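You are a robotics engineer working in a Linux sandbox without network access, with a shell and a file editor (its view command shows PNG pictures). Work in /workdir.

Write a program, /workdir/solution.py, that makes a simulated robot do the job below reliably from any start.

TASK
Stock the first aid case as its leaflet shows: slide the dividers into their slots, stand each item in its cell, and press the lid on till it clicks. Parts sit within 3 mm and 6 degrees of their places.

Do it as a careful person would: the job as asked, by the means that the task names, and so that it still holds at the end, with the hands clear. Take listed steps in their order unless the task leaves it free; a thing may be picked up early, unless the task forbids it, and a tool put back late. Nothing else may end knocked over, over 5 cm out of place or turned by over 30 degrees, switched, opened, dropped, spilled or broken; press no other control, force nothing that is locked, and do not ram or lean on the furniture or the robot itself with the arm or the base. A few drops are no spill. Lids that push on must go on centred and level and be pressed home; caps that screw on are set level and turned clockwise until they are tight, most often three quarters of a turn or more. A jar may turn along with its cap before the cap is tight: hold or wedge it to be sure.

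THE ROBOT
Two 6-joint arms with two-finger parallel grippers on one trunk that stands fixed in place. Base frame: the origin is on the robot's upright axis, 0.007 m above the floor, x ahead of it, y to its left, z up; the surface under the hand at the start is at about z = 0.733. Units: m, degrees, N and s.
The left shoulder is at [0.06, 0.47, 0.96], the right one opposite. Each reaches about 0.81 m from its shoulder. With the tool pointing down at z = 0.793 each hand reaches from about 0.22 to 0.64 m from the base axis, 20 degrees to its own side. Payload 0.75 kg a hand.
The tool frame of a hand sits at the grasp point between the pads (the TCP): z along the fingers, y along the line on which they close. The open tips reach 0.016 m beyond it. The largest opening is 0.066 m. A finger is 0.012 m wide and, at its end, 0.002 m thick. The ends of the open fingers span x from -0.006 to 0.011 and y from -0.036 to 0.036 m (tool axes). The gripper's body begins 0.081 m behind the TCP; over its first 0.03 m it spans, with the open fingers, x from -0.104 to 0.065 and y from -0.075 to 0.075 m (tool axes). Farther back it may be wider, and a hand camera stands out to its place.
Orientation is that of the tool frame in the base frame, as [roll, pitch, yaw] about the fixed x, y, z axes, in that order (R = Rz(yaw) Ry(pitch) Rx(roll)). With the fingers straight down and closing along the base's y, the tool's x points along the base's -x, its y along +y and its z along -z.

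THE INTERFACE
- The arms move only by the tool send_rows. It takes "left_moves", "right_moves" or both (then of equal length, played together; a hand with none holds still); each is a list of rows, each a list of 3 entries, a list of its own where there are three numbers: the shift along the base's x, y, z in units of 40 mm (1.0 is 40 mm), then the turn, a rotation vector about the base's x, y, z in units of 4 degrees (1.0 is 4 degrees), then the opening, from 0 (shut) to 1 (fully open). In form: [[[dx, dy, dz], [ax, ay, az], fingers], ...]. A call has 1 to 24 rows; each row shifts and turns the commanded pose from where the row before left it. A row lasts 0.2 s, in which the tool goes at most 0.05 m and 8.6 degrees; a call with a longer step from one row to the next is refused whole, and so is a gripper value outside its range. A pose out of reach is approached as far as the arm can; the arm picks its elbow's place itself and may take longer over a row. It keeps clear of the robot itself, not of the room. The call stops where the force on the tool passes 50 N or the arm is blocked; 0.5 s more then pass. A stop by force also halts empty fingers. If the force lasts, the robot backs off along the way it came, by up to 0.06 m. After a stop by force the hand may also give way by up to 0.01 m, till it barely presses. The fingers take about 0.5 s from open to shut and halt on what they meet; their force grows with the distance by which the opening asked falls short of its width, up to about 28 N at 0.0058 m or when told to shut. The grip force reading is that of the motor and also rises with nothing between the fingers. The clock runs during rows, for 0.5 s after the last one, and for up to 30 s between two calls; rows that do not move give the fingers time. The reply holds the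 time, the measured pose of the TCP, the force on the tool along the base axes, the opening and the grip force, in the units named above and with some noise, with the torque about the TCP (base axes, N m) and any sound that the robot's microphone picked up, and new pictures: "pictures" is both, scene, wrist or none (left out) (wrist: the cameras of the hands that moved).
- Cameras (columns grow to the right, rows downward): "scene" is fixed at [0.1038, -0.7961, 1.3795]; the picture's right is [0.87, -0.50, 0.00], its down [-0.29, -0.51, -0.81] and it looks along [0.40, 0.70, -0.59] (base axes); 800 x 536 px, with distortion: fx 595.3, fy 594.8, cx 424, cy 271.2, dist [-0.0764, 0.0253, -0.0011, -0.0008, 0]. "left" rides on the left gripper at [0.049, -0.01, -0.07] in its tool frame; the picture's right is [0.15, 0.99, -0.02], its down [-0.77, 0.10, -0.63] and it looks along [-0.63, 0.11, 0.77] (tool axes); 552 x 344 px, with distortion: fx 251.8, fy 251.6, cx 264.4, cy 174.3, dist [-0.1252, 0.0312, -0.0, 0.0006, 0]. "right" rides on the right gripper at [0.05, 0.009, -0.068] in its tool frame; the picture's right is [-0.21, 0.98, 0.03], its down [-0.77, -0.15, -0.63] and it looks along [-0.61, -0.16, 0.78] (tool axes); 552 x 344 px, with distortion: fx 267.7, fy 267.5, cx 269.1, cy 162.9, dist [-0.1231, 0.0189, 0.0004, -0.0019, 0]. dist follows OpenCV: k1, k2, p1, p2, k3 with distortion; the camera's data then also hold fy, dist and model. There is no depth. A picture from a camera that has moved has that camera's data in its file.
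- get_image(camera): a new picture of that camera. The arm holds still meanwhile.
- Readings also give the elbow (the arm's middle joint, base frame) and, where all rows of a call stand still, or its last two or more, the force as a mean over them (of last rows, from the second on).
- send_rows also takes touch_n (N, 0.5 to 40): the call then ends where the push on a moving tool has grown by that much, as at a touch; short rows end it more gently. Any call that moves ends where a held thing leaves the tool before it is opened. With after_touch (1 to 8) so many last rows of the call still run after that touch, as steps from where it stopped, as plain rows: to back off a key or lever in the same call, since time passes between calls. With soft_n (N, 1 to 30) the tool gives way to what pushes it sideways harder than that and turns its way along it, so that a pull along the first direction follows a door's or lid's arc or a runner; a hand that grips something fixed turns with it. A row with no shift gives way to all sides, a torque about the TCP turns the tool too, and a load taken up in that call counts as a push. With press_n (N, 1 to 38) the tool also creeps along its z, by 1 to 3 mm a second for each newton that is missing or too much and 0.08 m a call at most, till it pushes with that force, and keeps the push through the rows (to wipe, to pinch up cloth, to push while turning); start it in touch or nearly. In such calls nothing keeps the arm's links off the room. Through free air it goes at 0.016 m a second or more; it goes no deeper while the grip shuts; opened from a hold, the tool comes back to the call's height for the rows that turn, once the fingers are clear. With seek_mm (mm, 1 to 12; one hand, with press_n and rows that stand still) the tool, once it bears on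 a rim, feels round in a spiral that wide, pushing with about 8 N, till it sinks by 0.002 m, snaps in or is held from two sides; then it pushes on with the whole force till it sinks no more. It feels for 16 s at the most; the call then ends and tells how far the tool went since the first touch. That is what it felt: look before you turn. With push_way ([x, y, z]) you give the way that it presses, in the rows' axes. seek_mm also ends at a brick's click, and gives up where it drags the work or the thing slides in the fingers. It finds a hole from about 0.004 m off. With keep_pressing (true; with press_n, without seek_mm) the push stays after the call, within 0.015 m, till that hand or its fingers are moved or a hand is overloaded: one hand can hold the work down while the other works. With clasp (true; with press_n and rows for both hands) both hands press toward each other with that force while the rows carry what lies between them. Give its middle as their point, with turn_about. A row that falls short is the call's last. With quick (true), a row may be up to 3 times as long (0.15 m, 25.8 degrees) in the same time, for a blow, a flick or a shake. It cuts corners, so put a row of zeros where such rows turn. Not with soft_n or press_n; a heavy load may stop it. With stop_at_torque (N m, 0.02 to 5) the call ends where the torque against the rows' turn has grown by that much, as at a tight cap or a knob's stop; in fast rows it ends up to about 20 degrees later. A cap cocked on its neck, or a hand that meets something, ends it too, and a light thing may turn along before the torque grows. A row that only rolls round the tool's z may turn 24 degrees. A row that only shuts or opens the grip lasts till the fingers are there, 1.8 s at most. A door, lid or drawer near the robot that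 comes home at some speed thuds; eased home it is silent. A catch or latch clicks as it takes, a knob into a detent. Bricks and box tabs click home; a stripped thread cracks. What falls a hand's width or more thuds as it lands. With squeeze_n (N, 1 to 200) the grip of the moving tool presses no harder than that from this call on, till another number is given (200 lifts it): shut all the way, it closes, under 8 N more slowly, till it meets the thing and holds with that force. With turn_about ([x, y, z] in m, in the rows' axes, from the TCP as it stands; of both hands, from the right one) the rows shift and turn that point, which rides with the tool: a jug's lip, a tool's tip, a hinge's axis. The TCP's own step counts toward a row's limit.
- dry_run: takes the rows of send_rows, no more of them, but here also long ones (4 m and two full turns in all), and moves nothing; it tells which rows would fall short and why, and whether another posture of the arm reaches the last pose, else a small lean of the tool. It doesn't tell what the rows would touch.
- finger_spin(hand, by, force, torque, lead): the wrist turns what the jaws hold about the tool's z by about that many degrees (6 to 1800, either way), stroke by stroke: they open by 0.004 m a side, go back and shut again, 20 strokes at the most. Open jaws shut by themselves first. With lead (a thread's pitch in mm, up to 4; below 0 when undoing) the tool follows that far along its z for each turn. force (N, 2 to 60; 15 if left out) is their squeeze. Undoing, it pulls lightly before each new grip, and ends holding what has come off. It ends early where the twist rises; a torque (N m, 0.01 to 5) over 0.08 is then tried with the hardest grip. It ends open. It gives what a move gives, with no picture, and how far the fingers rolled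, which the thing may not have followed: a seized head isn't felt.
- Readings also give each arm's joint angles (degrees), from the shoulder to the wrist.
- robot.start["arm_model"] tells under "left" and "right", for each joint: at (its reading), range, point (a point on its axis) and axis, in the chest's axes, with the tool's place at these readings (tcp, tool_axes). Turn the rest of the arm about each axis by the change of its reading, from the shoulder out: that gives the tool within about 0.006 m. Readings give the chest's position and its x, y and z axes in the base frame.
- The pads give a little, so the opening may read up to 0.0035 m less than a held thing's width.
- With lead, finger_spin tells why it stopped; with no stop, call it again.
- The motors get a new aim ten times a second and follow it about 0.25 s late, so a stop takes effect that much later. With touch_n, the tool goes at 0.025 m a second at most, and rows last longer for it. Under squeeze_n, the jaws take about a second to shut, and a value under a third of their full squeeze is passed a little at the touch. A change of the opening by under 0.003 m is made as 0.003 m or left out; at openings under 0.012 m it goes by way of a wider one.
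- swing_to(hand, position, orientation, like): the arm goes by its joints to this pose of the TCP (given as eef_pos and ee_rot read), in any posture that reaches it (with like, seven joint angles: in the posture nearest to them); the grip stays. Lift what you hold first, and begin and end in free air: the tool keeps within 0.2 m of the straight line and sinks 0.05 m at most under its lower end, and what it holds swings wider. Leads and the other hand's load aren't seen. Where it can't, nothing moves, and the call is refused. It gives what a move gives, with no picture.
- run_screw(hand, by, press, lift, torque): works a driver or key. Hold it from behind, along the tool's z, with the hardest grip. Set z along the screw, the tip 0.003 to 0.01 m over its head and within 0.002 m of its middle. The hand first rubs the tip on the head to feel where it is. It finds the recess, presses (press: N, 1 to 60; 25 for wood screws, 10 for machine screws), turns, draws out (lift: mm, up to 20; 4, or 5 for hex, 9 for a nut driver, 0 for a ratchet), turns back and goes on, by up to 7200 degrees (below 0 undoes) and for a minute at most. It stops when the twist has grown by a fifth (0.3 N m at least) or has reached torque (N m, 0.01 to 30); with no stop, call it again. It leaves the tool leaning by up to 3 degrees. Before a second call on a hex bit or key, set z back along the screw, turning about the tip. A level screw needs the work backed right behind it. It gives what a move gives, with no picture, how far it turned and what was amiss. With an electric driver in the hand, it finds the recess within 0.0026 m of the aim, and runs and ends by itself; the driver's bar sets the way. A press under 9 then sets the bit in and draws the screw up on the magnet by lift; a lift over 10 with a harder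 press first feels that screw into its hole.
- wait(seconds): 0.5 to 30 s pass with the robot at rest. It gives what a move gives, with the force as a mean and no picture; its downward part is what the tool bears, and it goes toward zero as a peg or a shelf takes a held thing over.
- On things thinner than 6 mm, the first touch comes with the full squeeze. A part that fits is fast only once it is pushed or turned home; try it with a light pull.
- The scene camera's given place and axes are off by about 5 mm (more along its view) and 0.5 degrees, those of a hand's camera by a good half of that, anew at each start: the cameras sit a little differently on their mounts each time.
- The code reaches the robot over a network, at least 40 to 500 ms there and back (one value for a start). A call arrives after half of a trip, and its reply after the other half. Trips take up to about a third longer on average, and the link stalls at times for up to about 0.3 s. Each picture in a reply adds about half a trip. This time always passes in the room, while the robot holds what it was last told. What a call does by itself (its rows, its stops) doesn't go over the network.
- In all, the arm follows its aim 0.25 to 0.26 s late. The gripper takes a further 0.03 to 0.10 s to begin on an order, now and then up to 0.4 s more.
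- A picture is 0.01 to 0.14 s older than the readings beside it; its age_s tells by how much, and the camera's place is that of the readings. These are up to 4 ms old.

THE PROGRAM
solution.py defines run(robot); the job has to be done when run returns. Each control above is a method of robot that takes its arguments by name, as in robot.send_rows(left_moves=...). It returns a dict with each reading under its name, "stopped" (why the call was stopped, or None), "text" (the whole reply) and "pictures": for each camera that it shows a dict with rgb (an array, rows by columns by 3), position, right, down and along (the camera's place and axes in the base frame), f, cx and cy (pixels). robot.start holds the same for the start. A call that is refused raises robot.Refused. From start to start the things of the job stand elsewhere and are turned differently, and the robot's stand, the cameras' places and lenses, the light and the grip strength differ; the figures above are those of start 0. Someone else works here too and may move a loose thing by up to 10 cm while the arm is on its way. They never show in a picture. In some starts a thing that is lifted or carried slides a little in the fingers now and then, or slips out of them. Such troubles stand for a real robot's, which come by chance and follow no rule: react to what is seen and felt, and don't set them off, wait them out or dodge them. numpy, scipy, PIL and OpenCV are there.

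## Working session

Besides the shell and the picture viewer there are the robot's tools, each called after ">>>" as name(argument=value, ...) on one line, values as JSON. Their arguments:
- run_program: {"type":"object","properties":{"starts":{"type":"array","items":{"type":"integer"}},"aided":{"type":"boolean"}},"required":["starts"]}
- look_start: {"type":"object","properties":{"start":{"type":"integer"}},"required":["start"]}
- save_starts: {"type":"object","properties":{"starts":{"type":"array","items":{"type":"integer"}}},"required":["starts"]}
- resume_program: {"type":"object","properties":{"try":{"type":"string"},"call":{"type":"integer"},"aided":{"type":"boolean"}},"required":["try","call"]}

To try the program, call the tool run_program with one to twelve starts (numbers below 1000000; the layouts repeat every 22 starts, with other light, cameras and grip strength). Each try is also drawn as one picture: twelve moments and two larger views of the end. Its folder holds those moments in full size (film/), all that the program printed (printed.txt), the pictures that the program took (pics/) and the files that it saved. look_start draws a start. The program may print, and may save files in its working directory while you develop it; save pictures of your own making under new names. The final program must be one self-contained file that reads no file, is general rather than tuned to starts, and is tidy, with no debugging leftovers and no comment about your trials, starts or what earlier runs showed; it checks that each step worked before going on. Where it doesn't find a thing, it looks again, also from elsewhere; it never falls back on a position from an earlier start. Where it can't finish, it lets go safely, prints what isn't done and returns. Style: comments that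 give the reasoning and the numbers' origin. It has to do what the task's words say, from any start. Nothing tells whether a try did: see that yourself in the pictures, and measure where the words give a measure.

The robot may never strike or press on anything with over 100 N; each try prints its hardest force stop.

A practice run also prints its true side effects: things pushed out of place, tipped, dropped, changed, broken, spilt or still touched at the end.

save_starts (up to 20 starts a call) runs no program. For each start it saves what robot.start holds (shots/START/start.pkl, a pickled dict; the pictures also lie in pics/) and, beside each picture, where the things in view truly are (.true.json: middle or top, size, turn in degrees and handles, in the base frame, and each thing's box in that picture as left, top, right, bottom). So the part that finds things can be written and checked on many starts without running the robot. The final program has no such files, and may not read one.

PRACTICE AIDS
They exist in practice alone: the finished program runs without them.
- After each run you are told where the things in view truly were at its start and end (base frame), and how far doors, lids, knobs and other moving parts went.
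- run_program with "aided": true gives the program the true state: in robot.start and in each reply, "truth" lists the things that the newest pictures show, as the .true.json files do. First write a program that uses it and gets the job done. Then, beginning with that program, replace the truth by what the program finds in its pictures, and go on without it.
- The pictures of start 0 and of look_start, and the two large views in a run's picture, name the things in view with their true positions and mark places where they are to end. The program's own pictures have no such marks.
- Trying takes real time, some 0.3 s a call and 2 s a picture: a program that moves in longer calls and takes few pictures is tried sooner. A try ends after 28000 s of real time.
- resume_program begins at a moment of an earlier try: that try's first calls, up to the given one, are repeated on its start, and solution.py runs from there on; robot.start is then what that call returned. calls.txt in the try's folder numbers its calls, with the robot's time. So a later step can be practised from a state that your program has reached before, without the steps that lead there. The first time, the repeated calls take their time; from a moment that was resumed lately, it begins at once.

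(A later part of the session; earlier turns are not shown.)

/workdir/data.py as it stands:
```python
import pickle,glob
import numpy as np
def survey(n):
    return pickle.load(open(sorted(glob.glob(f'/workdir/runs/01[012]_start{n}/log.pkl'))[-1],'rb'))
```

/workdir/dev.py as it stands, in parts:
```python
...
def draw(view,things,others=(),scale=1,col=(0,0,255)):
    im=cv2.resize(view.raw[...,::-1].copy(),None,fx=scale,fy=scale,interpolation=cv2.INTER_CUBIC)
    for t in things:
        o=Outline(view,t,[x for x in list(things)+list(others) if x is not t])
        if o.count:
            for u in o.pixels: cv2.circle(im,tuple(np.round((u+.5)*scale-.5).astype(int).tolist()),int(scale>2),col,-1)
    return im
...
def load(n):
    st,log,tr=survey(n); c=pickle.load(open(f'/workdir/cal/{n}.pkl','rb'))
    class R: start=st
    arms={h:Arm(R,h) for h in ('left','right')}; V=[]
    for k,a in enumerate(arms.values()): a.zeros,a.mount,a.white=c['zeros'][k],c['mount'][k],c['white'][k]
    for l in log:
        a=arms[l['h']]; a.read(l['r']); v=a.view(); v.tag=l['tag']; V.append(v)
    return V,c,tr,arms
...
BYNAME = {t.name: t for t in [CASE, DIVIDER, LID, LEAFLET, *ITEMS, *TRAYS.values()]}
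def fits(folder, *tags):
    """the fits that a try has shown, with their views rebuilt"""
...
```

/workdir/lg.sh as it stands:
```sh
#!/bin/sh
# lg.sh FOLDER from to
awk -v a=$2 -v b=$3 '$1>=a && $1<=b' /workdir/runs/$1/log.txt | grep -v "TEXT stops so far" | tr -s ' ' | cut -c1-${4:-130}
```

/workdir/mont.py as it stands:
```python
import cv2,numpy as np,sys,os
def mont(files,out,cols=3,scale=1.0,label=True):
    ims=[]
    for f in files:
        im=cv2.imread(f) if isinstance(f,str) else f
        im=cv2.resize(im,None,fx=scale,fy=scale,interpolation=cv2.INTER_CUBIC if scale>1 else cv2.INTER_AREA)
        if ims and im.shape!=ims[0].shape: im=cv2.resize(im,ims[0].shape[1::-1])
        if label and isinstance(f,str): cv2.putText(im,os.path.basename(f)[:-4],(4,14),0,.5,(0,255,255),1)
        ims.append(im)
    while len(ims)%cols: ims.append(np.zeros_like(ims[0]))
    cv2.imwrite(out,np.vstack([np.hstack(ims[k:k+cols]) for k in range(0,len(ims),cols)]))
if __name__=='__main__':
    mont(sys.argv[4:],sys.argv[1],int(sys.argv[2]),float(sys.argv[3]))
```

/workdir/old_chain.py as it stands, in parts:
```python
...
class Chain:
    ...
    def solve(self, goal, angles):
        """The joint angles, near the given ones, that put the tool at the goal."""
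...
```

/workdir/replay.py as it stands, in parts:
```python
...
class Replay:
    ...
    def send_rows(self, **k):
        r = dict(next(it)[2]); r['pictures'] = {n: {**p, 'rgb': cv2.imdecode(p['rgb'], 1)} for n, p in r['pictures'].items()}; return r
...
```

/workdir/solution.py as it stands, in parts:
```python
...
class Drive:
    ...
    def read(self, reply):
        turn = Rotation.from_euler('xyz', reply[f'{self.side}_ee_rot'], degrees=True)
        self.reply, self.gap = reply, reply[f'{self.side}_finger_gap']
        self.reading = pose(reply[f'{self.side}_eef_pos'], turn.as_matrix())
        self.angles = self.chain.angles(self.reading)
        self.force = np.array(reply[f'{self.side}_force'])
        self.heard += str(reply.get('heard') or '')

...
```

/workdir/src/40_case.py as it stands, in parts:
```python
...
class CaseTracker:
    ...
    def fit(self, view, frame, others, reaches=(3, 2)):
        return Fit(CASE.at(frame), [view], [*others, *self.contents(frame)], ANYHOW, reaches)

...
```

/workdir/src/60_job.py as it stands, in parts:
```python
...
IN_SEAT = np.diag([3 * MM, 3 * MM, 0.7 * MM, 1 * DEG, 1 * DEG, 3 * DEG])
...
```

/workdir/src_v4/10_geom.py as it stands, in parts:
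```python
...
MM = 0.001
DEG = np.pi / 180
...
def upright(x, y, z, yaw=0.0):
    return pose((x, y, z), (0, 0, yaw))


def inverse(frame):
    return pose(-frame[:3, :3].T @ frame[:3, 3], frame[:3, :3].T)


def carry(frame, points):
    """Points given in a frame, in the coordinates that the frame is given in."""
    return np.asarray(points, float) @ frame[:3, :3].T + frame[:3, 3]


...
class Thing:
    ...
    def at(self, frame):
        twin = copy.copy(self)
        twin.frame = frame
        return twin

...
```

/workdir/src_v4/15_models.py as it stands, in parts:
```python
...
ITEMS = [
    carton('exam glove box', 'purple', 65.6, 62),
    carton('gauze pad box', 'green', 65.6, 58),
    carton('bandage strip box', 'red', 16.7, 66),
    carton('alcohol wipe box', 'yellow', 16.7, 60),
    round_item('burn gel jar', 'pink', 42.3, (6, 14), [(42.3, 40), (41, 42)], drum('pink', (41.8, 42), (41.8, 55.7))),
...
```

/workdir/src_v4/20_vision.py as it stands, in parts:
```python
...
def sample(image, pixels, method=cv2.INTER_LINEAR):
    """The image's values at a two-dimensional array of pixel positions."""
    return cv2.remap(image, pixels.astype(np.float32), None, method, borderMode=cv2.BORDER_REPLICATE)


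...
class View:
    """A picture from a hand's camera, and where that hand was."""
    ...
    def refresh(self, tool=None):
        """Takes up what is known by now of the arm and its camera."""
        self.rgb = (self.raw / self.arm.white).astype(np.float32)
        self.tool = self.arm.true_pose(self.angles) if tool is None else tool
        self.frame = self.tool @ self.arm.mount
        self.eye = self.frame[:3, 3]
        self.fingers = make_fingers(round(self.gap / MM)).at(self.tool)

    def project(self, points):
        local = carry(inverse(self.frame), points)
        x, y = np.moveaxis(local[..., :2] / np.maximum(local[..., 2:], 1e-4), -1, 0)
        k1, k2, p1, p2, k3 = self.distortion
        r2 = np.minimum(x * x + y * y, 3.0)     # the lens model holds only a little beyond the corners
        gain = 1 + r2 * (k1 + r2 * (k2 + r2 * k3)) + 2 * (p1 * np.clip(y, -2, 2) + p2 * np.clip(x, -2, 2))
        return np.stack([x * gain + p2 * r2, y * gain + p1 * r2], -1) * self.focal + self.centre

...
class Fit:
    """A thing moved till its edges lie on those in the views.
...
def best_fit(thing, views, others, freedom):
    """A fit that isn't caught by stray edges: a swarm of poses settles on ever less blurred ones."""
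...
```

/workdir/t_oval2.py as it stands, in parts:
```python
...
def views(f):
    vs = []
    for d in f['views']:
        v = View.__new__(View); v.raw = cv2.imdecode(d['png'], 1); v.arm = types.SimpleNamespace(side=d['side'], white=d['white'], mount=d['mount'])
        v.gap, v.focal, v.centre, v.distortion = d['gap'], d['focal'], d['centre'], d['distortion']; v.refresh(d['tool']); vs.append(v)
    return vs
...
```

```bash
cd /workdir && ./lg.sh 062_start328 240 300 150 | grep -v "surprise\|fit case" | head -70; grep "elastic" runs/062_start328/log.txt | tail -8 | tr -s ' ' | cut -c1-150; grep FINAL runs/062_start328/log.txt
```

```text
240 leg [-0.1 -2.6 -0.5] [-0.1 0.1 -1.5 0.3 -0.2 -2. ]
241 leg [-0.1 -2.6 -0.4] [-0.7 -1.5 -1.5 -0.1 -0.1 -2.5]
245 now (396.5 44.6 740.3 y53.9 t0.0)
245 take elastic bandage left (422.4 308.1 741.9 y31.7 t0.0) cost 1.0 tip [ 0. 0. 37.] axis [ 8.7 0. -99.6]
246 fit before (423.5 307.4 741.9 y1.3 t0.8) s0.83 c0.88 n156
246 shift [ 1.2 -0.7 0. 0.7 -0.4 -0.5]
248 fit before (423.2 307.1 742.6 y1.0 t0.8) s0.81 c0.94 n199
248 shift [-0.4 -0.3 0.7 -0. 0. -0.3]
249 feel [-1. 0.1 -0.3 -0.1 0.2 0.1]
252 gap 26.0 0.7
256 fit near (397.4 45.3 740.5 y53.7 t0.1) s0.78 c0.98 n375
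256 truth elastic bandage [101.7 -31.1 111. ] tilt None yaw -54 mine [101.4 -32. 110.7] tilt 0.9 yaw 30.1
258 feel [ 0.4 0.7 2.1 0.1 0.1 -0. ]
259 feel [ 1. -0.1 1.3 0. 0.1 0.1]
260 feel [ 0.2 0.3 0.9 -0.1 0.2 0.2]
260 fit near (397.2 45.2 740.8 y53.8 t0.1) s0.63 c0.93 n291
260 truth elastic bandage [101.3 -33.9 49. ] tilt None yaw -54 mine [100.4 -35.2 48.6] tilt 0.2 yaw 30.1
261 lower [ 1.4 -0.3 1.4 -0.1 0.1 0.1]
262 settle [ 1.5 0.5 1.3 0. -0.3 0. ]
263 settle [ 0.4 0.2 -0.3 -0.1 0.2 0.2]
263 weight 0.43
266 fit after (98.8 -32.2 6.2 y-151.3 t0.6) s0.66 c0.89 n88
266 SEAT elastic bandage [-1. 2.7 -0.3 0.4 0.4 -1.3] s0.66 c0.89
266 truth elastic bandage [101.5 -32.5 33. ] tilt None yaw -54 mine [ 99. -32.4 33.2] tilt 0.6 yaw 28.7
267 fit after (100.0 -33.2 4.9 y-149.1 t0.6) s0.70 c0.90 n173
267 SEAT elastic bandage [-0.3 1.9 -1.6 0. -0.6 0.9] s0.70 c0.90
267 truth elastic bandage [101.5 -32.5 33. ] tilt None yaw -54 mine [ 99.7 -33.2 31.9] tilt 0.6 yaw 30.9
268 fit after (99.4 -34.0 3.8 y-158.4 t0.9) s0.70 c0.84 n254
268 SEAT elastic bandage [-0.5 0.7 -2.7 0.8 0.3 -8.4] s0.70 c0.84
268 truth elastic bandage [101.5 -32.5 33. ] tilt None yaw -54 mine [ 99.5 -34.4 30.8] tilt 0.9 yaw 21.6
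268 CHECKPOINT 10 cpu 74
268 take exam glove box left (521.5 442.6 742.5 y85.8 t0.0) cost 0.9 tip [ 0. 0. 37.] axis [ 0. 0. -100.]
269 fit before (523.2 441.6 742.7 y85.8 t0.1) s0.89 c0.77 n186
269 shift [ 1.6 -1. 0.3 -0.1 0.1 -0. ]
271 fit before (522.8 441.8 742.7 y85.9 t0.2) s0.84 c0.79 n185
271 shift [-0.4 0.2 -0.1 -0.1 0. 0.1]
272 feel [ 0. -0.1 -0.6 0.1 -0.3 0. ]
274 gap 43.4 6.5
278 fit held (279.7 35.6 839.1 y-126.4 t0.3) s0.73 c0.82 n204
278 in hand [ 0.2 0. -0. -0.1 0.1 -0.2]
279 fit held (317.1 -5.3 829.5 y-126.3 t0.3) s0.73 c0.82 n204
279 in hand [ 0.1 -0.1 -0.1 -0.1 -0.1 0.1]
279 fit near (397.3 44.3 742.1 y53.7 t0.2) s0.74 c0.96 n149
279 truth exam glove box [-87.5 35.3 119. ] tilt 1 yaw 0 mine [-87.5 35. 118.4] tilt 0.1 yaw 0.1
281 feel [ 0.4 0.7 1.4 0. -0.1 -0. ]
282 feel [ 0. 1. 0.6 0.1 -0.1 -0.1]
283 feel [-0.5 1.3 0.1 0.2 0.1 0.1]
283 fit held (316.4 -4.0 763.1 y-126.5 t0.5) s0.86 c0.78 n131
283 in hand [ 0.2 -0.1 -0. -0. -0.6 -0.3]
283 fit near (396.6 44.5 741.9 y53.8 t0.1) s0.69 c0.98 n203
283 truth exam glove box [-86.1 35.1 53. ] tilt 0 yaw 0 mine [-86.2 36.1 52.2] tilt 0.5 yaw -0.3
284 lower [0.7 2.4 1.4 0.2 0.1 0.2]
285 settle [ 1.1 0.8 1.5 -0.2 0. 0. ]
286 settle [ 0.9 1.8 1.7 -0.2 -0.1 0.1]
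287 settle [ 1.4 1.3 1.5 0.1 -0. 0.2]
288 settle [ 0.5 1.3 1.2 -0. 0.1 0.1]
288 weight 0.28
291 fit after (-85.6 34.1 6.2 y-179.7 t0.8) s0.81 c0.79 n97
291 SEAT exam glove box [ 2. -0.6 0.2 -0.7 0.2 0.3] s0.81 c0.79
291 truth exam glove box [-86.1 35.1 37. ] tilt 0 yaw 1 mine [-85.5 34.5 37.2] tilt 0.8 yaw 0.3
292 fit after (-85.6 35.0 6.5 y-179.6 t0.2) s0.85 c0.77 n176
292 SEAT exam glove box [ 2. -0. 0.5 -0.2 0.1 0.4] s0.85 c0.77
292 truth exam glove box [-86.1 35.1 37. ] tilt 0 yaw 1 mine [-85.5 35.1 37.5] tilt 0.2 yaw 0.4
293 fit after (-85.6 34.9 6.3 y-179.6 t0.3) s0.84 c0.75 n260
293 SEAT exam glove box [ 1.9 -0.1 0.3 -0.2 0.1 0.4] s0.84 c0.75
293 truth exam glove box [-86.1 35.1 37. ] tilt 0 yaw 1 mine [-85.6 35. 37.3] tilt 0.3 yaw 0.4
293 UNSEATED exam glove box
293 CHECKPOINT 10 cpu 77
293 take exam glove box right (317.4 -4.1 747.2 y54.2 t0.3) cost -2.2 tip [ 0. 0. 37.] axis [ 8.7 0. -99.6]
296 fit before (316.6 -5.2 748.0 y-126.1 t0.3) s0.85 c0.73 n103
267 SEAT elastic bandage [-0.3 1.9 -1.6 0. -0.6 0.9] s0.70 c0.90
267 truth elastic bandage [101.5 -32.5 33. ] tilt None yaw -54 mine [ 99.7 -33.2 31.9] tilt 0.6 yaw 30.9
268 SEAT elastic bandage [-0.5 0.7 -2.7 0.8 0.3 -8.4] s0.70 c0.84
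268 truth elastic bandage [101.5 -32.5 33. ] tilt None yaw -54 mine [ 99.5 -34.4 30.8] tilt 0.9 yaw 21.6
474 SEAT elastic bandage [-0.4 1.4 -0.6 0.1 0.1 0.5] s0.61 c0.92
474 truth elastic bandage [101.5 -32.5 33. ] tilt None yaw -54 mine [ 99.6 -33.7 32.9] tilt 0.1 yaw 30.5
475 SEAT elastic bandage [ 0.3 1. -1.3 0.2 -0.1 -3. ] s0.68 c0.98
475 truth elastic bandage [101.5 -32.5 33. ] tilt None yaw -54 mine [100.3 -34.1 32.2] tilt 0.3 yaw 27.0
507 FINAL ela[0.8,3.0]
```

```bash
cd /workdir && cat > exp_firm.py <<'E'
def run(robot):
    z=[[0,0,0],[0,0,0],0.0]
    def go(tag, op=0.0, n=1, **k):
        r=robot.send_rows(right_moves=[[[0,0,0],[0,0,0],op]]*n, **k); print(tag,k,'g%.1f F%.1f'%(r['right_finger_gap']*1000,r['right_gripper_force']))
    go('again',squeeze_n=200)
    go('again',n=3,squeeze_n=200)
    go('20',squeeze_n=20)
    go('200',squeeze_n=200)
    for _ in range(3):
        go('5',squeeze_n=5); go('200',squeeze_n=200)
E
cp exp_firm.py solution.py
```

```text
(no output)
```

>>> resume_program(try="062_start333", call=85)

```text
start 333: the program ran to its end; ended at 315 s after 10 calls; force stops 0; side effects: aid divider is still touched; picture: runs/063_start333/film.png
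truly, at the start (base frame, m): first aid case middle [0.529, -0.022, 0.752], turned -96.0 degrees; case divider middle [0.317, -0.186, 0.76], turned -114.0 degrees; case divider middle [0.324, -0.26, 0.76], turned 84.0 degrees; case divider middle [0.288, -0.316, 0.76], turned 72.0 degrees; case divider middle [0.288, -0.412, 0.76], turned 90.0 degrees; case divider middle [0.385, -0.241, 0.76], turned 64.0 degrees; case divider middle [0.362, -0.296, 0.76], turned 86.0 degrees; case divider middle [0.356, -0.323, 0.76], turned 82.0 degrees; case divider middle [0.349, -0.429, 0.76], turned 84.0 degrees; eye wash bottle middle [0.484, 0.331, 0.772], turned 137.0 degrees; burn gel jar middle [0.498, 0.217, 0.766], turned 123.0 degrees; bandage strip box middle [0.452, 0.187, 0.771], turned -98.0 degrees; gauze pad box middle [0.585, 0.349, 0.767], turned -8.0 degrees; elastic bandage middle [0.419, 0.377, 0.765]; exam glove box middle [0.58, 0.273, 0.769], turned -51.0 degrees; iodine bottle middle [0.52, 0.397, 0.773], turned 93.0 degrees
truly, at the end (base frame, m): first aid case middle [0.406, -0.074, 0.752], turned -10.0 degrees; case divider middle [0.318, -0.186, 0.76], turned -114.0 degrees; case divider middle [0.324, -0.26, 0.76], turned 84.0 degrees; case divider middle [0.288, -0.316, 0.76], turned 72.0 degrees; case divider middle [0.288, -0.412, 0.76], turned 90.0 degrees; case divider middle [0.385, -0.241, 0.76], turned 64.0 degrees; case divider middle [0.362, -0.296, 0.76], turned 86.0 degrees; case divider middle [0.356, -0.323, 0.76], turned 82.0 degrees; case divider middle [0.362, -0.031, 0.762], turned 170.0 degrees; eye wash bottle middle [0.484, 0.331, 0.772], turned 137.0 degrees; burn gel jar middle [0.498, 0.217, 0.766], turned 123.0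 degrees; bandage strip box middle [0.452, 0.187, 0.771], turned -98.0 degrees; gauze pad box middle [0.585, 0.349, 0.767], turned -8.0 degrees; elastic bandage middle [0.419, 0.377, 0.765]; exam glove box middle [0.58, 0.273, 0.769], turned -51.0 degrees; iodine bottle middle [0.52, 0.397, 0.773], turned 93.0 degrees
again {'squeeze_n': 200} g3.0 F3.5
again {'squeeze_n': 200} g3.0 F3.5
20 {'squeeze_n': 20} g2.2 F19.5
200 {'squeeze_n': 200} g2.2 F32.4
5 {'squeeze_n': 5} g2.6 F6.7
200 {'squeeze_n': 200} g2.2 F32.0
5 {'squeeze_n': 5} g2.6 F6.8
200 {'squeeze_n': 200} g2.2 F31.7
5 {'squeeze_n': 5} g2.6 F7.1
200 {'squeeze_n': 200} g2.2 F32.0
```

```bash
cd /workdir && cp final_v3.py solution.py; cp -r src src_v5; cat > t_bend.py <<'E'
"""bandage: truth after last release vs. fits, in the grip's frame (x along the oval, y closing)"""
import pickle,sys,glob,re,numpy as np
np.set_printoptions(precision=1,suppress=True,linewidth=200)
rows=[];names=[]
for f in sorted(sum((glob.glob(f'runs/{p}*/log.txt') for p in sys.argv[1:]),[])):
    L=open(f).read().split('\n'); ev=[]; cur=None
    for l in L:
        t=re.sub(r'\s+',' ',l.strip()); w=t.split()
        if len(w)<2: continue
        if w[1]=='take':
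            cur=None
            if w[2]=='elastic': cur=dict(call=w[0],side=w[4],shift='cost -' in t,fits=[],lean=np.degrees(np.arccos(min(1,-float(t.split()[-1][:-1])/100)))); ev.append(cur)
        elif cur is None: continue
        elif w[1]=='gap': cur['gap']=float(w[2])
        elif w[1]=='weight': cur['rel']=1
        elif w[1]=='CHECKPOINT': cur=None
        elif w[1]=='truth' and w[2]=='elastic':
            a,b=[np.array(x.split(),float) for x in re.findall(r'\[(.*?)\]',t)]; yaw=float(w[-1])
            if 'rel' in cur: cur['fits'].append((a,b,yaw))
            else: cur['held']=(a,b,yaw)
    for e in ev:
        if e['fits']:
            a,b,yaw=e['fits'][-1]; seat=np.array([round(a[0]/12.5)*12.5,np.sign(a[1])*35.1])
            h=e.get('held',(a*np.nan,b,0))
            rows.append(np.r_[e is ev[-1],e['shift'],e['lean'],e['gap'],yaw,a[:2]-seat,(h[0]-h[1])[:2],a-b,len(e['fits'])]); names.append(f.split('/')[1]+' '+e['call']+e['side'][0])
rows=np.array(rows); print(len(rows),'last shift lean gap yaw | true off | held err | fit err | n')
print(np.nanmean(rows,0),np.nanstd(rows,0))
last=rows[rows[:,0]==1]; d=np.hypot(*last[:,5:7].T); print(len(last),np.sort(d)[::-1][:15],np.sqrt(np.mean(d**2)))
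for n,r in zip(names,rows):
    if np.hypot(*r[9:11])>1.5 or r[0] and np.hypot(*r[5:7])>2: print(n,r)
E
python3 t_bend.py 051 052 053 054 056 057 058 060 061 062
```

```text
Traceback (most recent call last):
  File "/workdir/t_bend.py", line 12, in <module>
    if w[2]=='elastic': cur=dict(call=w[0],side=w[4],shift='cost -' in t,fits=[],lean=np.degrees(np.arccos(min(1,-float(t.split()[-1][:-1])/100)))); ev.append(cur)
                                                                                                                  ~~~~~^^^^^^^^^^^^^^^^^^^^
ValueError: could not convert string to float: ''
```

```bash
cd /workdir && cat dev.py; ls runs/062_start328/d26[6-8]*after*
```

```text
import glob,time,pickle,sys
for _f in sorted(glob.glob('/workdir/src/*.py')): exec(compile(open(_f).read(),_f,'exec'))
from data import survey
from mont import mont
np.set_printoptions(precision=2,suppress=True,linewidth=200)
def draw(view,things,others=(),scale=1,col=(0,0,255)):
    im=cv2.resize(view.raw[...,::-1].copy(),None,fx=scale,fy=scale,interpolation=cv2.INTER_CUBIC)
    for t in things:
        o=Outline(view,t,[x for x in list(things)+list(others) if x is not t])
        if o.count:
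            for u in o.pixels: cv2.circle(im,tuple(np.round((u+.5)*scale-.5).astype(int).tolist()),int(scale>2),col,-1)
    return im
def camframe(p): return pose(p['position'],Rotation.from_matrix(np.array([p['right'],p['down'],p['along']]).T).as_matrix())
def load(n):
    st,log,tr=survey(n); c=pickle.load(open(f'/workdir/cal/{n}.pkl','rb'))
    class R: start=st
    arms={h:Arm(R,h) for h in ('left','right')}; V=[]
    for k,a in enumerate(arms.values()): a.zeros,a.mount,a.white=c['zeros'][k],c['mount'][k],c['white'][k]
    for l in log:
        a=arms[l['h']]; a.read(l['r']); v=a.view(); v.tag=l['tag']; V.append(v)
    return V,c,tr,arms
def shape_terms(o,thing,variants,h):
    """pixels per unit of each parameter"""
    P=carry(inverse(thing.frame),o.points); A,B=thing.edge_ends[:,0],thing.edge_ends[:,1]
    t=np.clip(((P[:,None]-A)*(B-A)).sum(2)/((B-A)**2).sum(1),0,1); k=np.linalg.norm(A+t[...,None]*(B-A)-P[:,None],axis=2).argmin(1); t=t[np.arange(len(P)),k]
    idx=[];off=0
    for so in thing.solids:
        idx.append(off+np.abs(so.edge_ends[:,:,None]-so.corners).sum(3).argmin(2)); off+=len(so.corners)
    idx=np.concatenate(idx)[k]; out=[]
    for w in variants:
        d=(w.corners-thing.corners)/h; out.append((((d[idx[:,0]]*(1-t[:,None])+d[idx[:,1]]*t[:,None])@thing.frame[:3,:3].T)*o.terms[:,:3]).sum(1))
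    return np.array(out).T
def fit_shape(maker,p,inst,rounds=(4,3,2,2),fixed=(),prior=3.):
    """inst: list of [frame,views,others,freedom]; last fitted frames are returned"""
    keys=[k for k in p if k not in fixed]; p=dict(p); cur=[i[0] for i in inst]; am=[np.zeros(i[3].shape[1]) for i in inst]
    for R in rounds:
        th=maker(**p); var=[maker(**{**p,k:p[k]+.05}) for k in keys]; N=np.eye(len(keys))/prior**2; b=np.zeros(len(keys)); sup=[]; back=[]
        for j,(F,views,others,fr) in enumerate(inst):
            t=th.at(nudged(F,fr@am[j])); os=[o for v in views if (o:=Outline(v,t,others)).count]
            if not os: back.append(None); continue
            off,fo=map(np.concatenate,zip(*(o.search(R) for o in os))); A=np.concatenate([o.terms for o in os])@fr; S=np.concatenate([shape_terms(o,t,var,.05) for o in os])
            off=off+A@am[j]; x=am[j]
            for it in range(4):
                w=fo*4*min(1,40*len(os)/len(fo))/(1+((off-A@x)/(R*.3))**2); Ni=np.linalg.inv(A.T@(A*w[:,None])+np.eye(A.shape[1])); x=Ni@A.T@(w*off)
            C=S.T@(A*w[:,None]); N+=S.T@(S*w[:,None])-C@Ni@C.T; b+=S.T@(w*off)-C@x; sup.append((fo*np.exp(-((off-A@x)/1.2)**2)).mean()); back.append((x,Ni@C.T))
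        d=np.linalg.solve(N,b)
        for j,k in enumerate(back):
            if k: am[j]=k[0]-k[1]@d; cur[j]=nudged(inst[j][0],inst[j][3]@am[j])
        for k,x in zip(keys,d): p[k]=round(float(p[k]+x),2)
    print(len(sup),'support %.2f'%np.mean(sup),p,np.sqrt(np.diag(np.linalg.inv(N))))
    return p,cur
BYNAME = {t.name: t for t in [CASE, DIVIDER, LID, LEAFLET, *ITEMS, *TRAYS.values()]}
def fits(folder, *tags):
    """the fits that a try has shown, with their views rebuilt"""
    import types
    for f in pickle.load(open(f'/workdir/runs/{folder}/fits.pkl', 'rb')):
        if tags and f['tag'] not in tags: continue
        vs = []
        for d in f['views']:
            v = View.__new__(View); v.raw = cv2.imdecode(d['png'], 1); v.arm = types.SimpleNamespace(side=d['side'], white=d['white'], mount=d['mount'])
            v.gap, v.focal, v.centre, v.distortion = d['gap'], d['focal'], d['centre'], d['distortion']; v.refresh(d['tool']); vs.append(v)
        yield types.SimpleNamespace(**{**f, 'views': vs, 'thing': BYNAME[f['name']].at(f['frame']), 'others': [BYNAME[n].at(F) for n, F in f['others']], 'folder': folder})
runs/062_start328/d266_144_after.jpg
runs/062_start328/d267_146_after.jpg
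runs/062_start328/d267_147_after.jpg
runs/062_start328/d268_149_after.jpg
runs/062_start328/d268_150_after.jpg
```

```bash
cd /workdir && sed -i "s/-float(t.split()\[-1\]\[:-1\])/-float(t.strip('] ').split()[-1])/" t_bend.py && python3 t_bend.py 051 052 053 054 056 057 058 060 061 062 2>&1 | tail -30; python3 - <<'E' 2>&1 | tail -3
exec(open('/workdir/dev.py').read())
f=[f for f in fits('062_start328','after') if f.call==268][0]
roll=ITEMS[6].squeezed.at(f.frame); ims=[]
for v in f.views:
    c=v.project(roll.middle)*5; im=draw(v,[roll],f.others,5); im=np.pad(im,((300,300),(300,300),(0,0)))
    x,y=(c+300).astype(int); ims.append(im[y-270:y+270,x-270:x+270])
cv2.imwrite('/workdir/m.jpg',np.hstack(ims))
E
```

```text
69 last shift lean gap yaw | true off | held err | fit err | n
[ 0.7  0.3 12.4 26.8 -1.3 -0.2 -0.3 -0.3 -0.1  0.1 -0.2  0.7  2.4] [ 0.5  0.4 11.4  3.6 24.2  0.9  1.2  0.7  0.7  0.8  1.   0.9  0.5]
47 [3.7 3.  2.9 2.9 2.3 2.2 2.1 2.  1.9 1.9 1.8 1.6 1.5 1.5 1.5] 1.470272807223059
051_start179 275l [ 0.   0.   5.1 24.8 -2.3 -1.3 -1.2 -2.7 -0.9 -1.4 -3.2  0.1  3. ]
051_start179 301l [ 0.   1.   0.  44.2  4.1 -1.  -2.6  nan  nan -0.7 -2.9 -0.2  3. ]
051_start179 319l [ 1.   1.   0.  23.4  0.2 -0.8 -3.6  nan  nan -1.1 -3.4 -0.3  3. ]
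051_start207 266l [  0.    0.   35.   21.6 -27.4   0.1   1.3   nan   nan   1.2   1.1   1.2   3. ]
051_start209 245l [ 0.   0.   0.  30.4 23.7 -1.2 -0.9 -1.  -0.7  0.2 -1.5  0.1  3. ]
051_start209 265l [ 0.   1.   0.  25.4 25.6  0.1 -2.7  nan  nan  0.3 -1.9  0.4  3. ]
052_start179 312l [ 1.   1.   0.  25.4 31.   0.2 -2.3  nan  nan  0.9 -0.3  1.   2. ]
052_start182 250l [  0.    0.   15.   30.2 -30.1  -0.4  -1.2  -0.5  -1.5  -1.2  -1.    1.1   3. ]
052_start184 256l [ 0.   0.   5.1 24.6 29.1  0.3 -0.8 -0.8  0.1  1.3 -0.8  1.1  3. ]
053_start192 239l [  1.    0.   15.   27.3 -25.4  -0.1   2.1   0.1   1.2  -0.2   0.4   0.9   3. ]
053_start196 250l [ 1.   0.   5.1 27.8 30.7 -0.3  0.   0.2 -0.1  0.  -1.6 -0.6  2. ]
056_start303 271l [ 0.   0.   0.  28.1 27.  -1.3  0.3 -0.2  0.5  1.2  1.   0.3  3. ]
056_start303 290l [ 1.   1.   0.  22.6 26.9  2.8  0.7  nan  nan  1.4  0.5 -0.6  2. ]
056_start304 233l [ 1.   0.  15.  24.  13.6 -1.8  0.6 -1.7  0.5 -1.8  1.3  2.4  3. ]
060_start310 240l [  1.    0.   19.9  27.8 -19.7  -1.8  -2.3  -0.8  -0.9  -1.   -1.8  -0.2   3. ]
061_start313 293l [ 1.   0.   5.1 24.9 30.4  1.3  1.8  0.3  0.7  0.1  1.5 -0.6  2. ]
062_start327 235l [ 1.   0.   9.9 31.1  1.2 -1.3 -0.7 -1.7  0.5 -1.7  0.   0.7  2. ]
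062_start328 245l [ 1.   0.   5.1 26.  21.6  1.5  2.6  0.9  1.3  2.   1.9  2.2  3. ]
062_start333 253l [ 1.   0.   0.  28.9 27.3  0.3 -2.   0.1 -1.5  1.3 -1.7  0.9  2. ]
```

View /workdir/m.jpg

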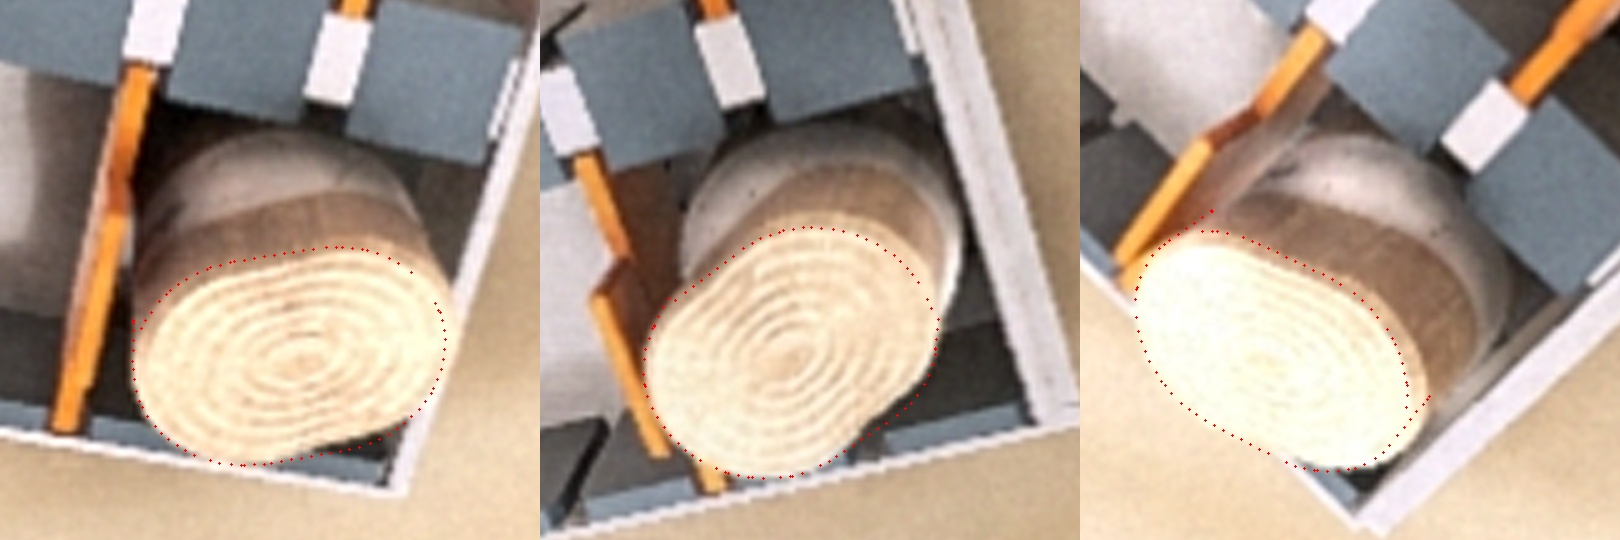

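```bash
cd /workdir && grep -h FINAL runs/05[1-8]*/log.txt runs/06[12]*/log.txt | wc -l; grep FINAL runs/05[1-8]*/log.txt runs/06[12]*/log.txt | grep -o "start[0-9]*\|[a-z]*\[[^]]*\][^ ]*" | tr '\n' ' ' | sed 's/start/\n/g' | awk 'NF>1' | tr '\n' ';'; cat > t_bset.py <<'E'
"""collects the bandage's inspections with a divider-refined truth -> bset.pkl"""
exec(open('/workdir/dev.py').read())
import os
out=[]
for d in sorted(sum((glob.glob(f'runs/{p}*/fits.pkl') for p in sys.argv[1:]),[])):
    folder=d.split('/')[1]; raw=[f for f in pickle.load(open(d,'rb')) if f['tag']=='after' and f['name']=='elastic bandage']
    for f,g in zip(raw,raw[1:]+[None]):
        if g is not None and len(g['views'])>len(f['views']): continue
        T=f['truth']
        if not T: continue
        c=[t for t in T if t['name']=='first aid case']; b=[t for t in T if 'elastic' in t['name']]; D=np.array([t['centre'] for t in T if 'divider' in t['name']])
        if not(c and b) or len(D)<5: continue
        c=c[0]; F=min((upright(*c['centre'][:2],c['foot_top_z'][0],(c['yaw']+h)*DEG) for h in (0,180)),key=lambda F:np.linalg.norm(carry(inverse(F),b[0]['centre'])[:2]-f['frame'][:2,3]))
        P=carry(inverse(F),D)[:,:2]/MM; N=np.c_[np.round(P[:,0]/25)*25,np.sign(P[:,1])*35.1]
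        A=np.r_[np.c_[np.ones(len(N)),np.zeros(len(N)),-N[:,1]],np.c_[np.zeros(len(N)),np.ones(len(N)),N[:,0]]]; r=(P-N).T.ravel()
        x=np.linalg.solve(A.T@A/.5**2+np.diag([1/.29**2,1/.29**2,1/(.29*DEG)**2]),A.T@r/.5**2)
        F=F@upright(x[0]*MM,x[1]*MM,0,x[2])
        out.append(dict(folder=folder,call=f['call'],views=f['views'],frame=f['frame'],guess=f['guess'],others=f['others'],true=carry(inverse(F),b[0]['centre'])/MM,info=b[0]))
pickle.dump(out,open('bset.pkl','wb')); print(len(out)); print(out[-1]['info']); print(out[-8]['info'])
E
python3 t_bset.py 046 047 048 049 051 052 053 054 056 057 058 061 062 2>&1 | tail
```

```text
44
179 eye[0.7,-1.8] ela[-0.9,-3.9,-4.5] iod[-1.6,0.9] ;180 ela[-0.2,1.4] ;209 ela[0.8,-2.3] ;179 eye[424.2,-43.8,-2.0] bur[263.6,-74.5,-1.9] ban[189.6,-33.5,-2.0] gau[319.5,-141.1,-2.0]y-90 iod[419.8,-139.9,-2.0] ;182 eye[45.8,332.0,-1.9] bur[82.6,531.9,-1.8] ban[63.6,317.2,-2.0]y79 gau[71.2,526.5,-2.0]y86 iod[-7.3,457.3,-1.9] ;183 eye[57.4,316.9,-1.9] bur[28.1,512.6,-1.8] ban[153.1,284.4,-2.0]y-86 gau[98.2,356.8,-2.0]y12 ela[-1.3,-1.9] iod[84.9,438.3,-1.9] ;184 eye[394.8,36.5,-1.9] bur[382.8,-31.6,-1.8] ban[228.5,-21.5,-2.0]y12 gau[283.5,-106.3,-2.0]y-76 iod[297.9,-106.9,-1.9] ;185 eye[61.8,326.3,-1.9] bur[13.8,269.9,-1.8] ban[66.9,166.1,-2.0]y85 gau[87.9,289.2,-2.0]y-8 iod[47.1,137.9,-1.9] ;186 eye[312.3,248.2,-1.9] bur[252.4,381.5,-1.8] ban[149.5,171.4,-2.0]y35 iod[183.8,248.8,-1.9] cot[142.5,145.9,-1.8] ;187 ban[1.8,-0.4] ;190 eye[-0.2,-1.9] ;192 gau[1.2,-1.5] ;194 ban[-1.7,-1.2] ;195 ban[2.2,-0.1] iod[1.2,1.5] ;196 ela[-0.6,1.7] ;197 ban[-1.7,-0.8] ;198 ban[-2.0,0.0] ;199 gau[-1.8,0.5] ;176 ela[-0.7,-2.0] ;300 ela[-1.5,1.5] exa[-0.5,1.9] iod[2.0,-0.2] ;301 ela[-0.5,-2.1] ;303 ban[2.3,-0.1] ela[3.1,-0.4] ;304 ela[-2.5,-1.2] ;301 ela[-0.4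,-2.0] ;302 exa[-0.7,1.7] ;313 bur[-1.3,-1.3] ;314 gau[0.6,-1.7] iod[1.9,-0.7] ;328 ela[0.8,3.0] ;330 ela[-2.0,0.4] iod[0.7,-2.0] ;331 cas[-22.8,-190.4,-17.8]t75 cas[-18.2,-204.8,-17.8]t77 eye[-70.2,189.9,-1.9] bur[-163.3,396.5,-1.8] ban[-10.9,290.9,-2.0]y-45 gau[-100.1,347.6,-2.0]y36 ela[-269.6,342.0,-2.5] exa[-53.8,377.2,-2.0]y13 iod[-112.2,210.8,-1.9] ;332 ela[-0.2,1.8] ;333 cas[0.8,-2.7,20.2]t12 ;184
{'name': 'elastic bandage', 'centre': [0.403, 0.118, 0.767], 'corners': [[0.38, 0.114, 0.74], [0.42, 0.104, 0.751], [0.425, 0.121, 0.74], [0.385, 0.132, 0.751]], 'top_z': 0.794}
{'name': 'elastic bandage', 'centre': [0.478, 0.074, 0.778], 'corners': [[0.455, 0.07, 0.773], [0.466, 0.055, 0.752], [0.5, 0.079, 0.773], [0.49, 0.094, 0.752]], 'top_z': 0.806}
```

```bash
cd /workdir && cat > bset.py <<'E'
exec(open('/workdir/dev.py').read())
import types
ROLL=ITEMS[6]
def bset():
    out=[]
    for f in pickle.load(open('/workdir/bset.pkl','rb')):
        vs=[]
        for d in f['views']:
            v = View.__new__(View); v.raw = cv2.imdecode(d['png'], 1); v.arm = types.SimpleNamespace(side=d['side'], white=d['white'], mount=d['mount'])
            v.gap, v.focal, v.centre, v.distortion = d['gap'], d['focal'], d['centre'], d['distortion']; v.refresh(d['tool']); vs.append(v)
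        out.append(types.SimpleNamespace(**{**f,'views':vs,'others':[BYNAME[n].at(F) for n,F in f['others']]}))
    return out
def report(tag,E):
    E=np.array(E); d=np.hypot(*E[:,:2].T); print('%-22s n%d mean %s sd %s rms %.2f top %s'%(tag,len(E),E.mean(0),E.std(0),np.sqrt(np.mean(d**2)),np.sort(d)[::-1][:5]))
E
cat > t_be1.py <<'E'
exec(open('/workdir/bset.py').read())
S=[f for f in bset() if len(f.views)>1]
first=[f for f in S if len(f.others)<12]; late=[f for f in S if len(f.others)>=12]
print('true z',np.mean([f.true[2] for f in S]),np.std([f.true[2] for f in S]))
for tag,G in (('first',first),('late',late)):
    for name,fr in (('now',IN_SEAT),('z fixed',IN_SEAT*[1,1,0,1,1,1]),('z,tilt fixed',IN_SEAT*[1,1,0,0,0,1])):
        E=[]
        for f in G:
            g=ROLL.squeezed.at(f.guess); fit=max(Fit(g,f.views,f.others,fr,(2,2)),best_fit(g,f.views,f.others,fr),key=lambda x:x.merit)
            E.append((f.true-fit.thing.middle/MM))
        report(tag+' '+name,E)
ims=[]
for f in first[-14:]:
    s=np.arange(-30,30,.25)*MM; row=[]
    for z,vs in ((60,f.views[:1]),(60,f.views[1:2]),(26.3,f.views[1:2])):
        P=np.dstack([*np.meshgrid(f.true[0]*MM+s,f.true[1]*MM-s),np.full((len(s),)*2,z*MM)])
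        im=np.clip(sample(vs[0].rgb,vs[0].project(P),cv2.INTER_CUBIC),0,255)[...,::-1].astype(np.uint8).copy()
        cv2.circle(im,(120,120),1,(0,0,255),-1)
        for a in np.arange(0,6.28,.3): cv2.circle(im,(int(120+83*np.cos(a)),int(120+83*np.sin(a))),0,(0,0,255),2)
        row.append(im)
    ims.append(np.vstack(row))
cv2.imwrite('m.jpg',np.vstack([np.hstack(ims[:7]),np.hstack(ims[7:])]))
E
python3 t_be1.py 2>&1 | tail
```

```text
true z 32.90000000000001 0.7088723439379023
first now              n87 mean [ 0.09 -0.04  0.61] sd [0.74 0.87 0.99] rms 1.14 top [3.55 3.24 2.35 2.21 2.06]
first z fixed          n87 mean [ 0.24 -0.37 -0.1 ] sd [0.78 1.17 0.83] rms 1.48 top [5.71 3.95 3.82 3.39 3.26]
first z,tilt fixed     n87 mean [ 0.07 -0.08 -0.11] sd [0.8  1.18 0.84] rms 1.43 top [4.22 4.13 3.98 2.73 2.59]
late now               n73 mean [ 0.28 -0.19  0.17] sd [0.56 0.75 0.68] rms 1.00 top [2.99 2.15 1.84 1.73 1.51]
late z fixed           n73 mean [ 0.39 -0.32 -0.08] sd [0.63 0.78 0.52] rms 1.12 top [3.34 2.72 2.05 1.96 1.86]
late z,tilt fixed      n73 mean [ 0.41 -0.28 -0.08] sd [0.71 0.83 0.52] rms 1.20 top [3.07 2.42 2.27 2.06 1.76]
```

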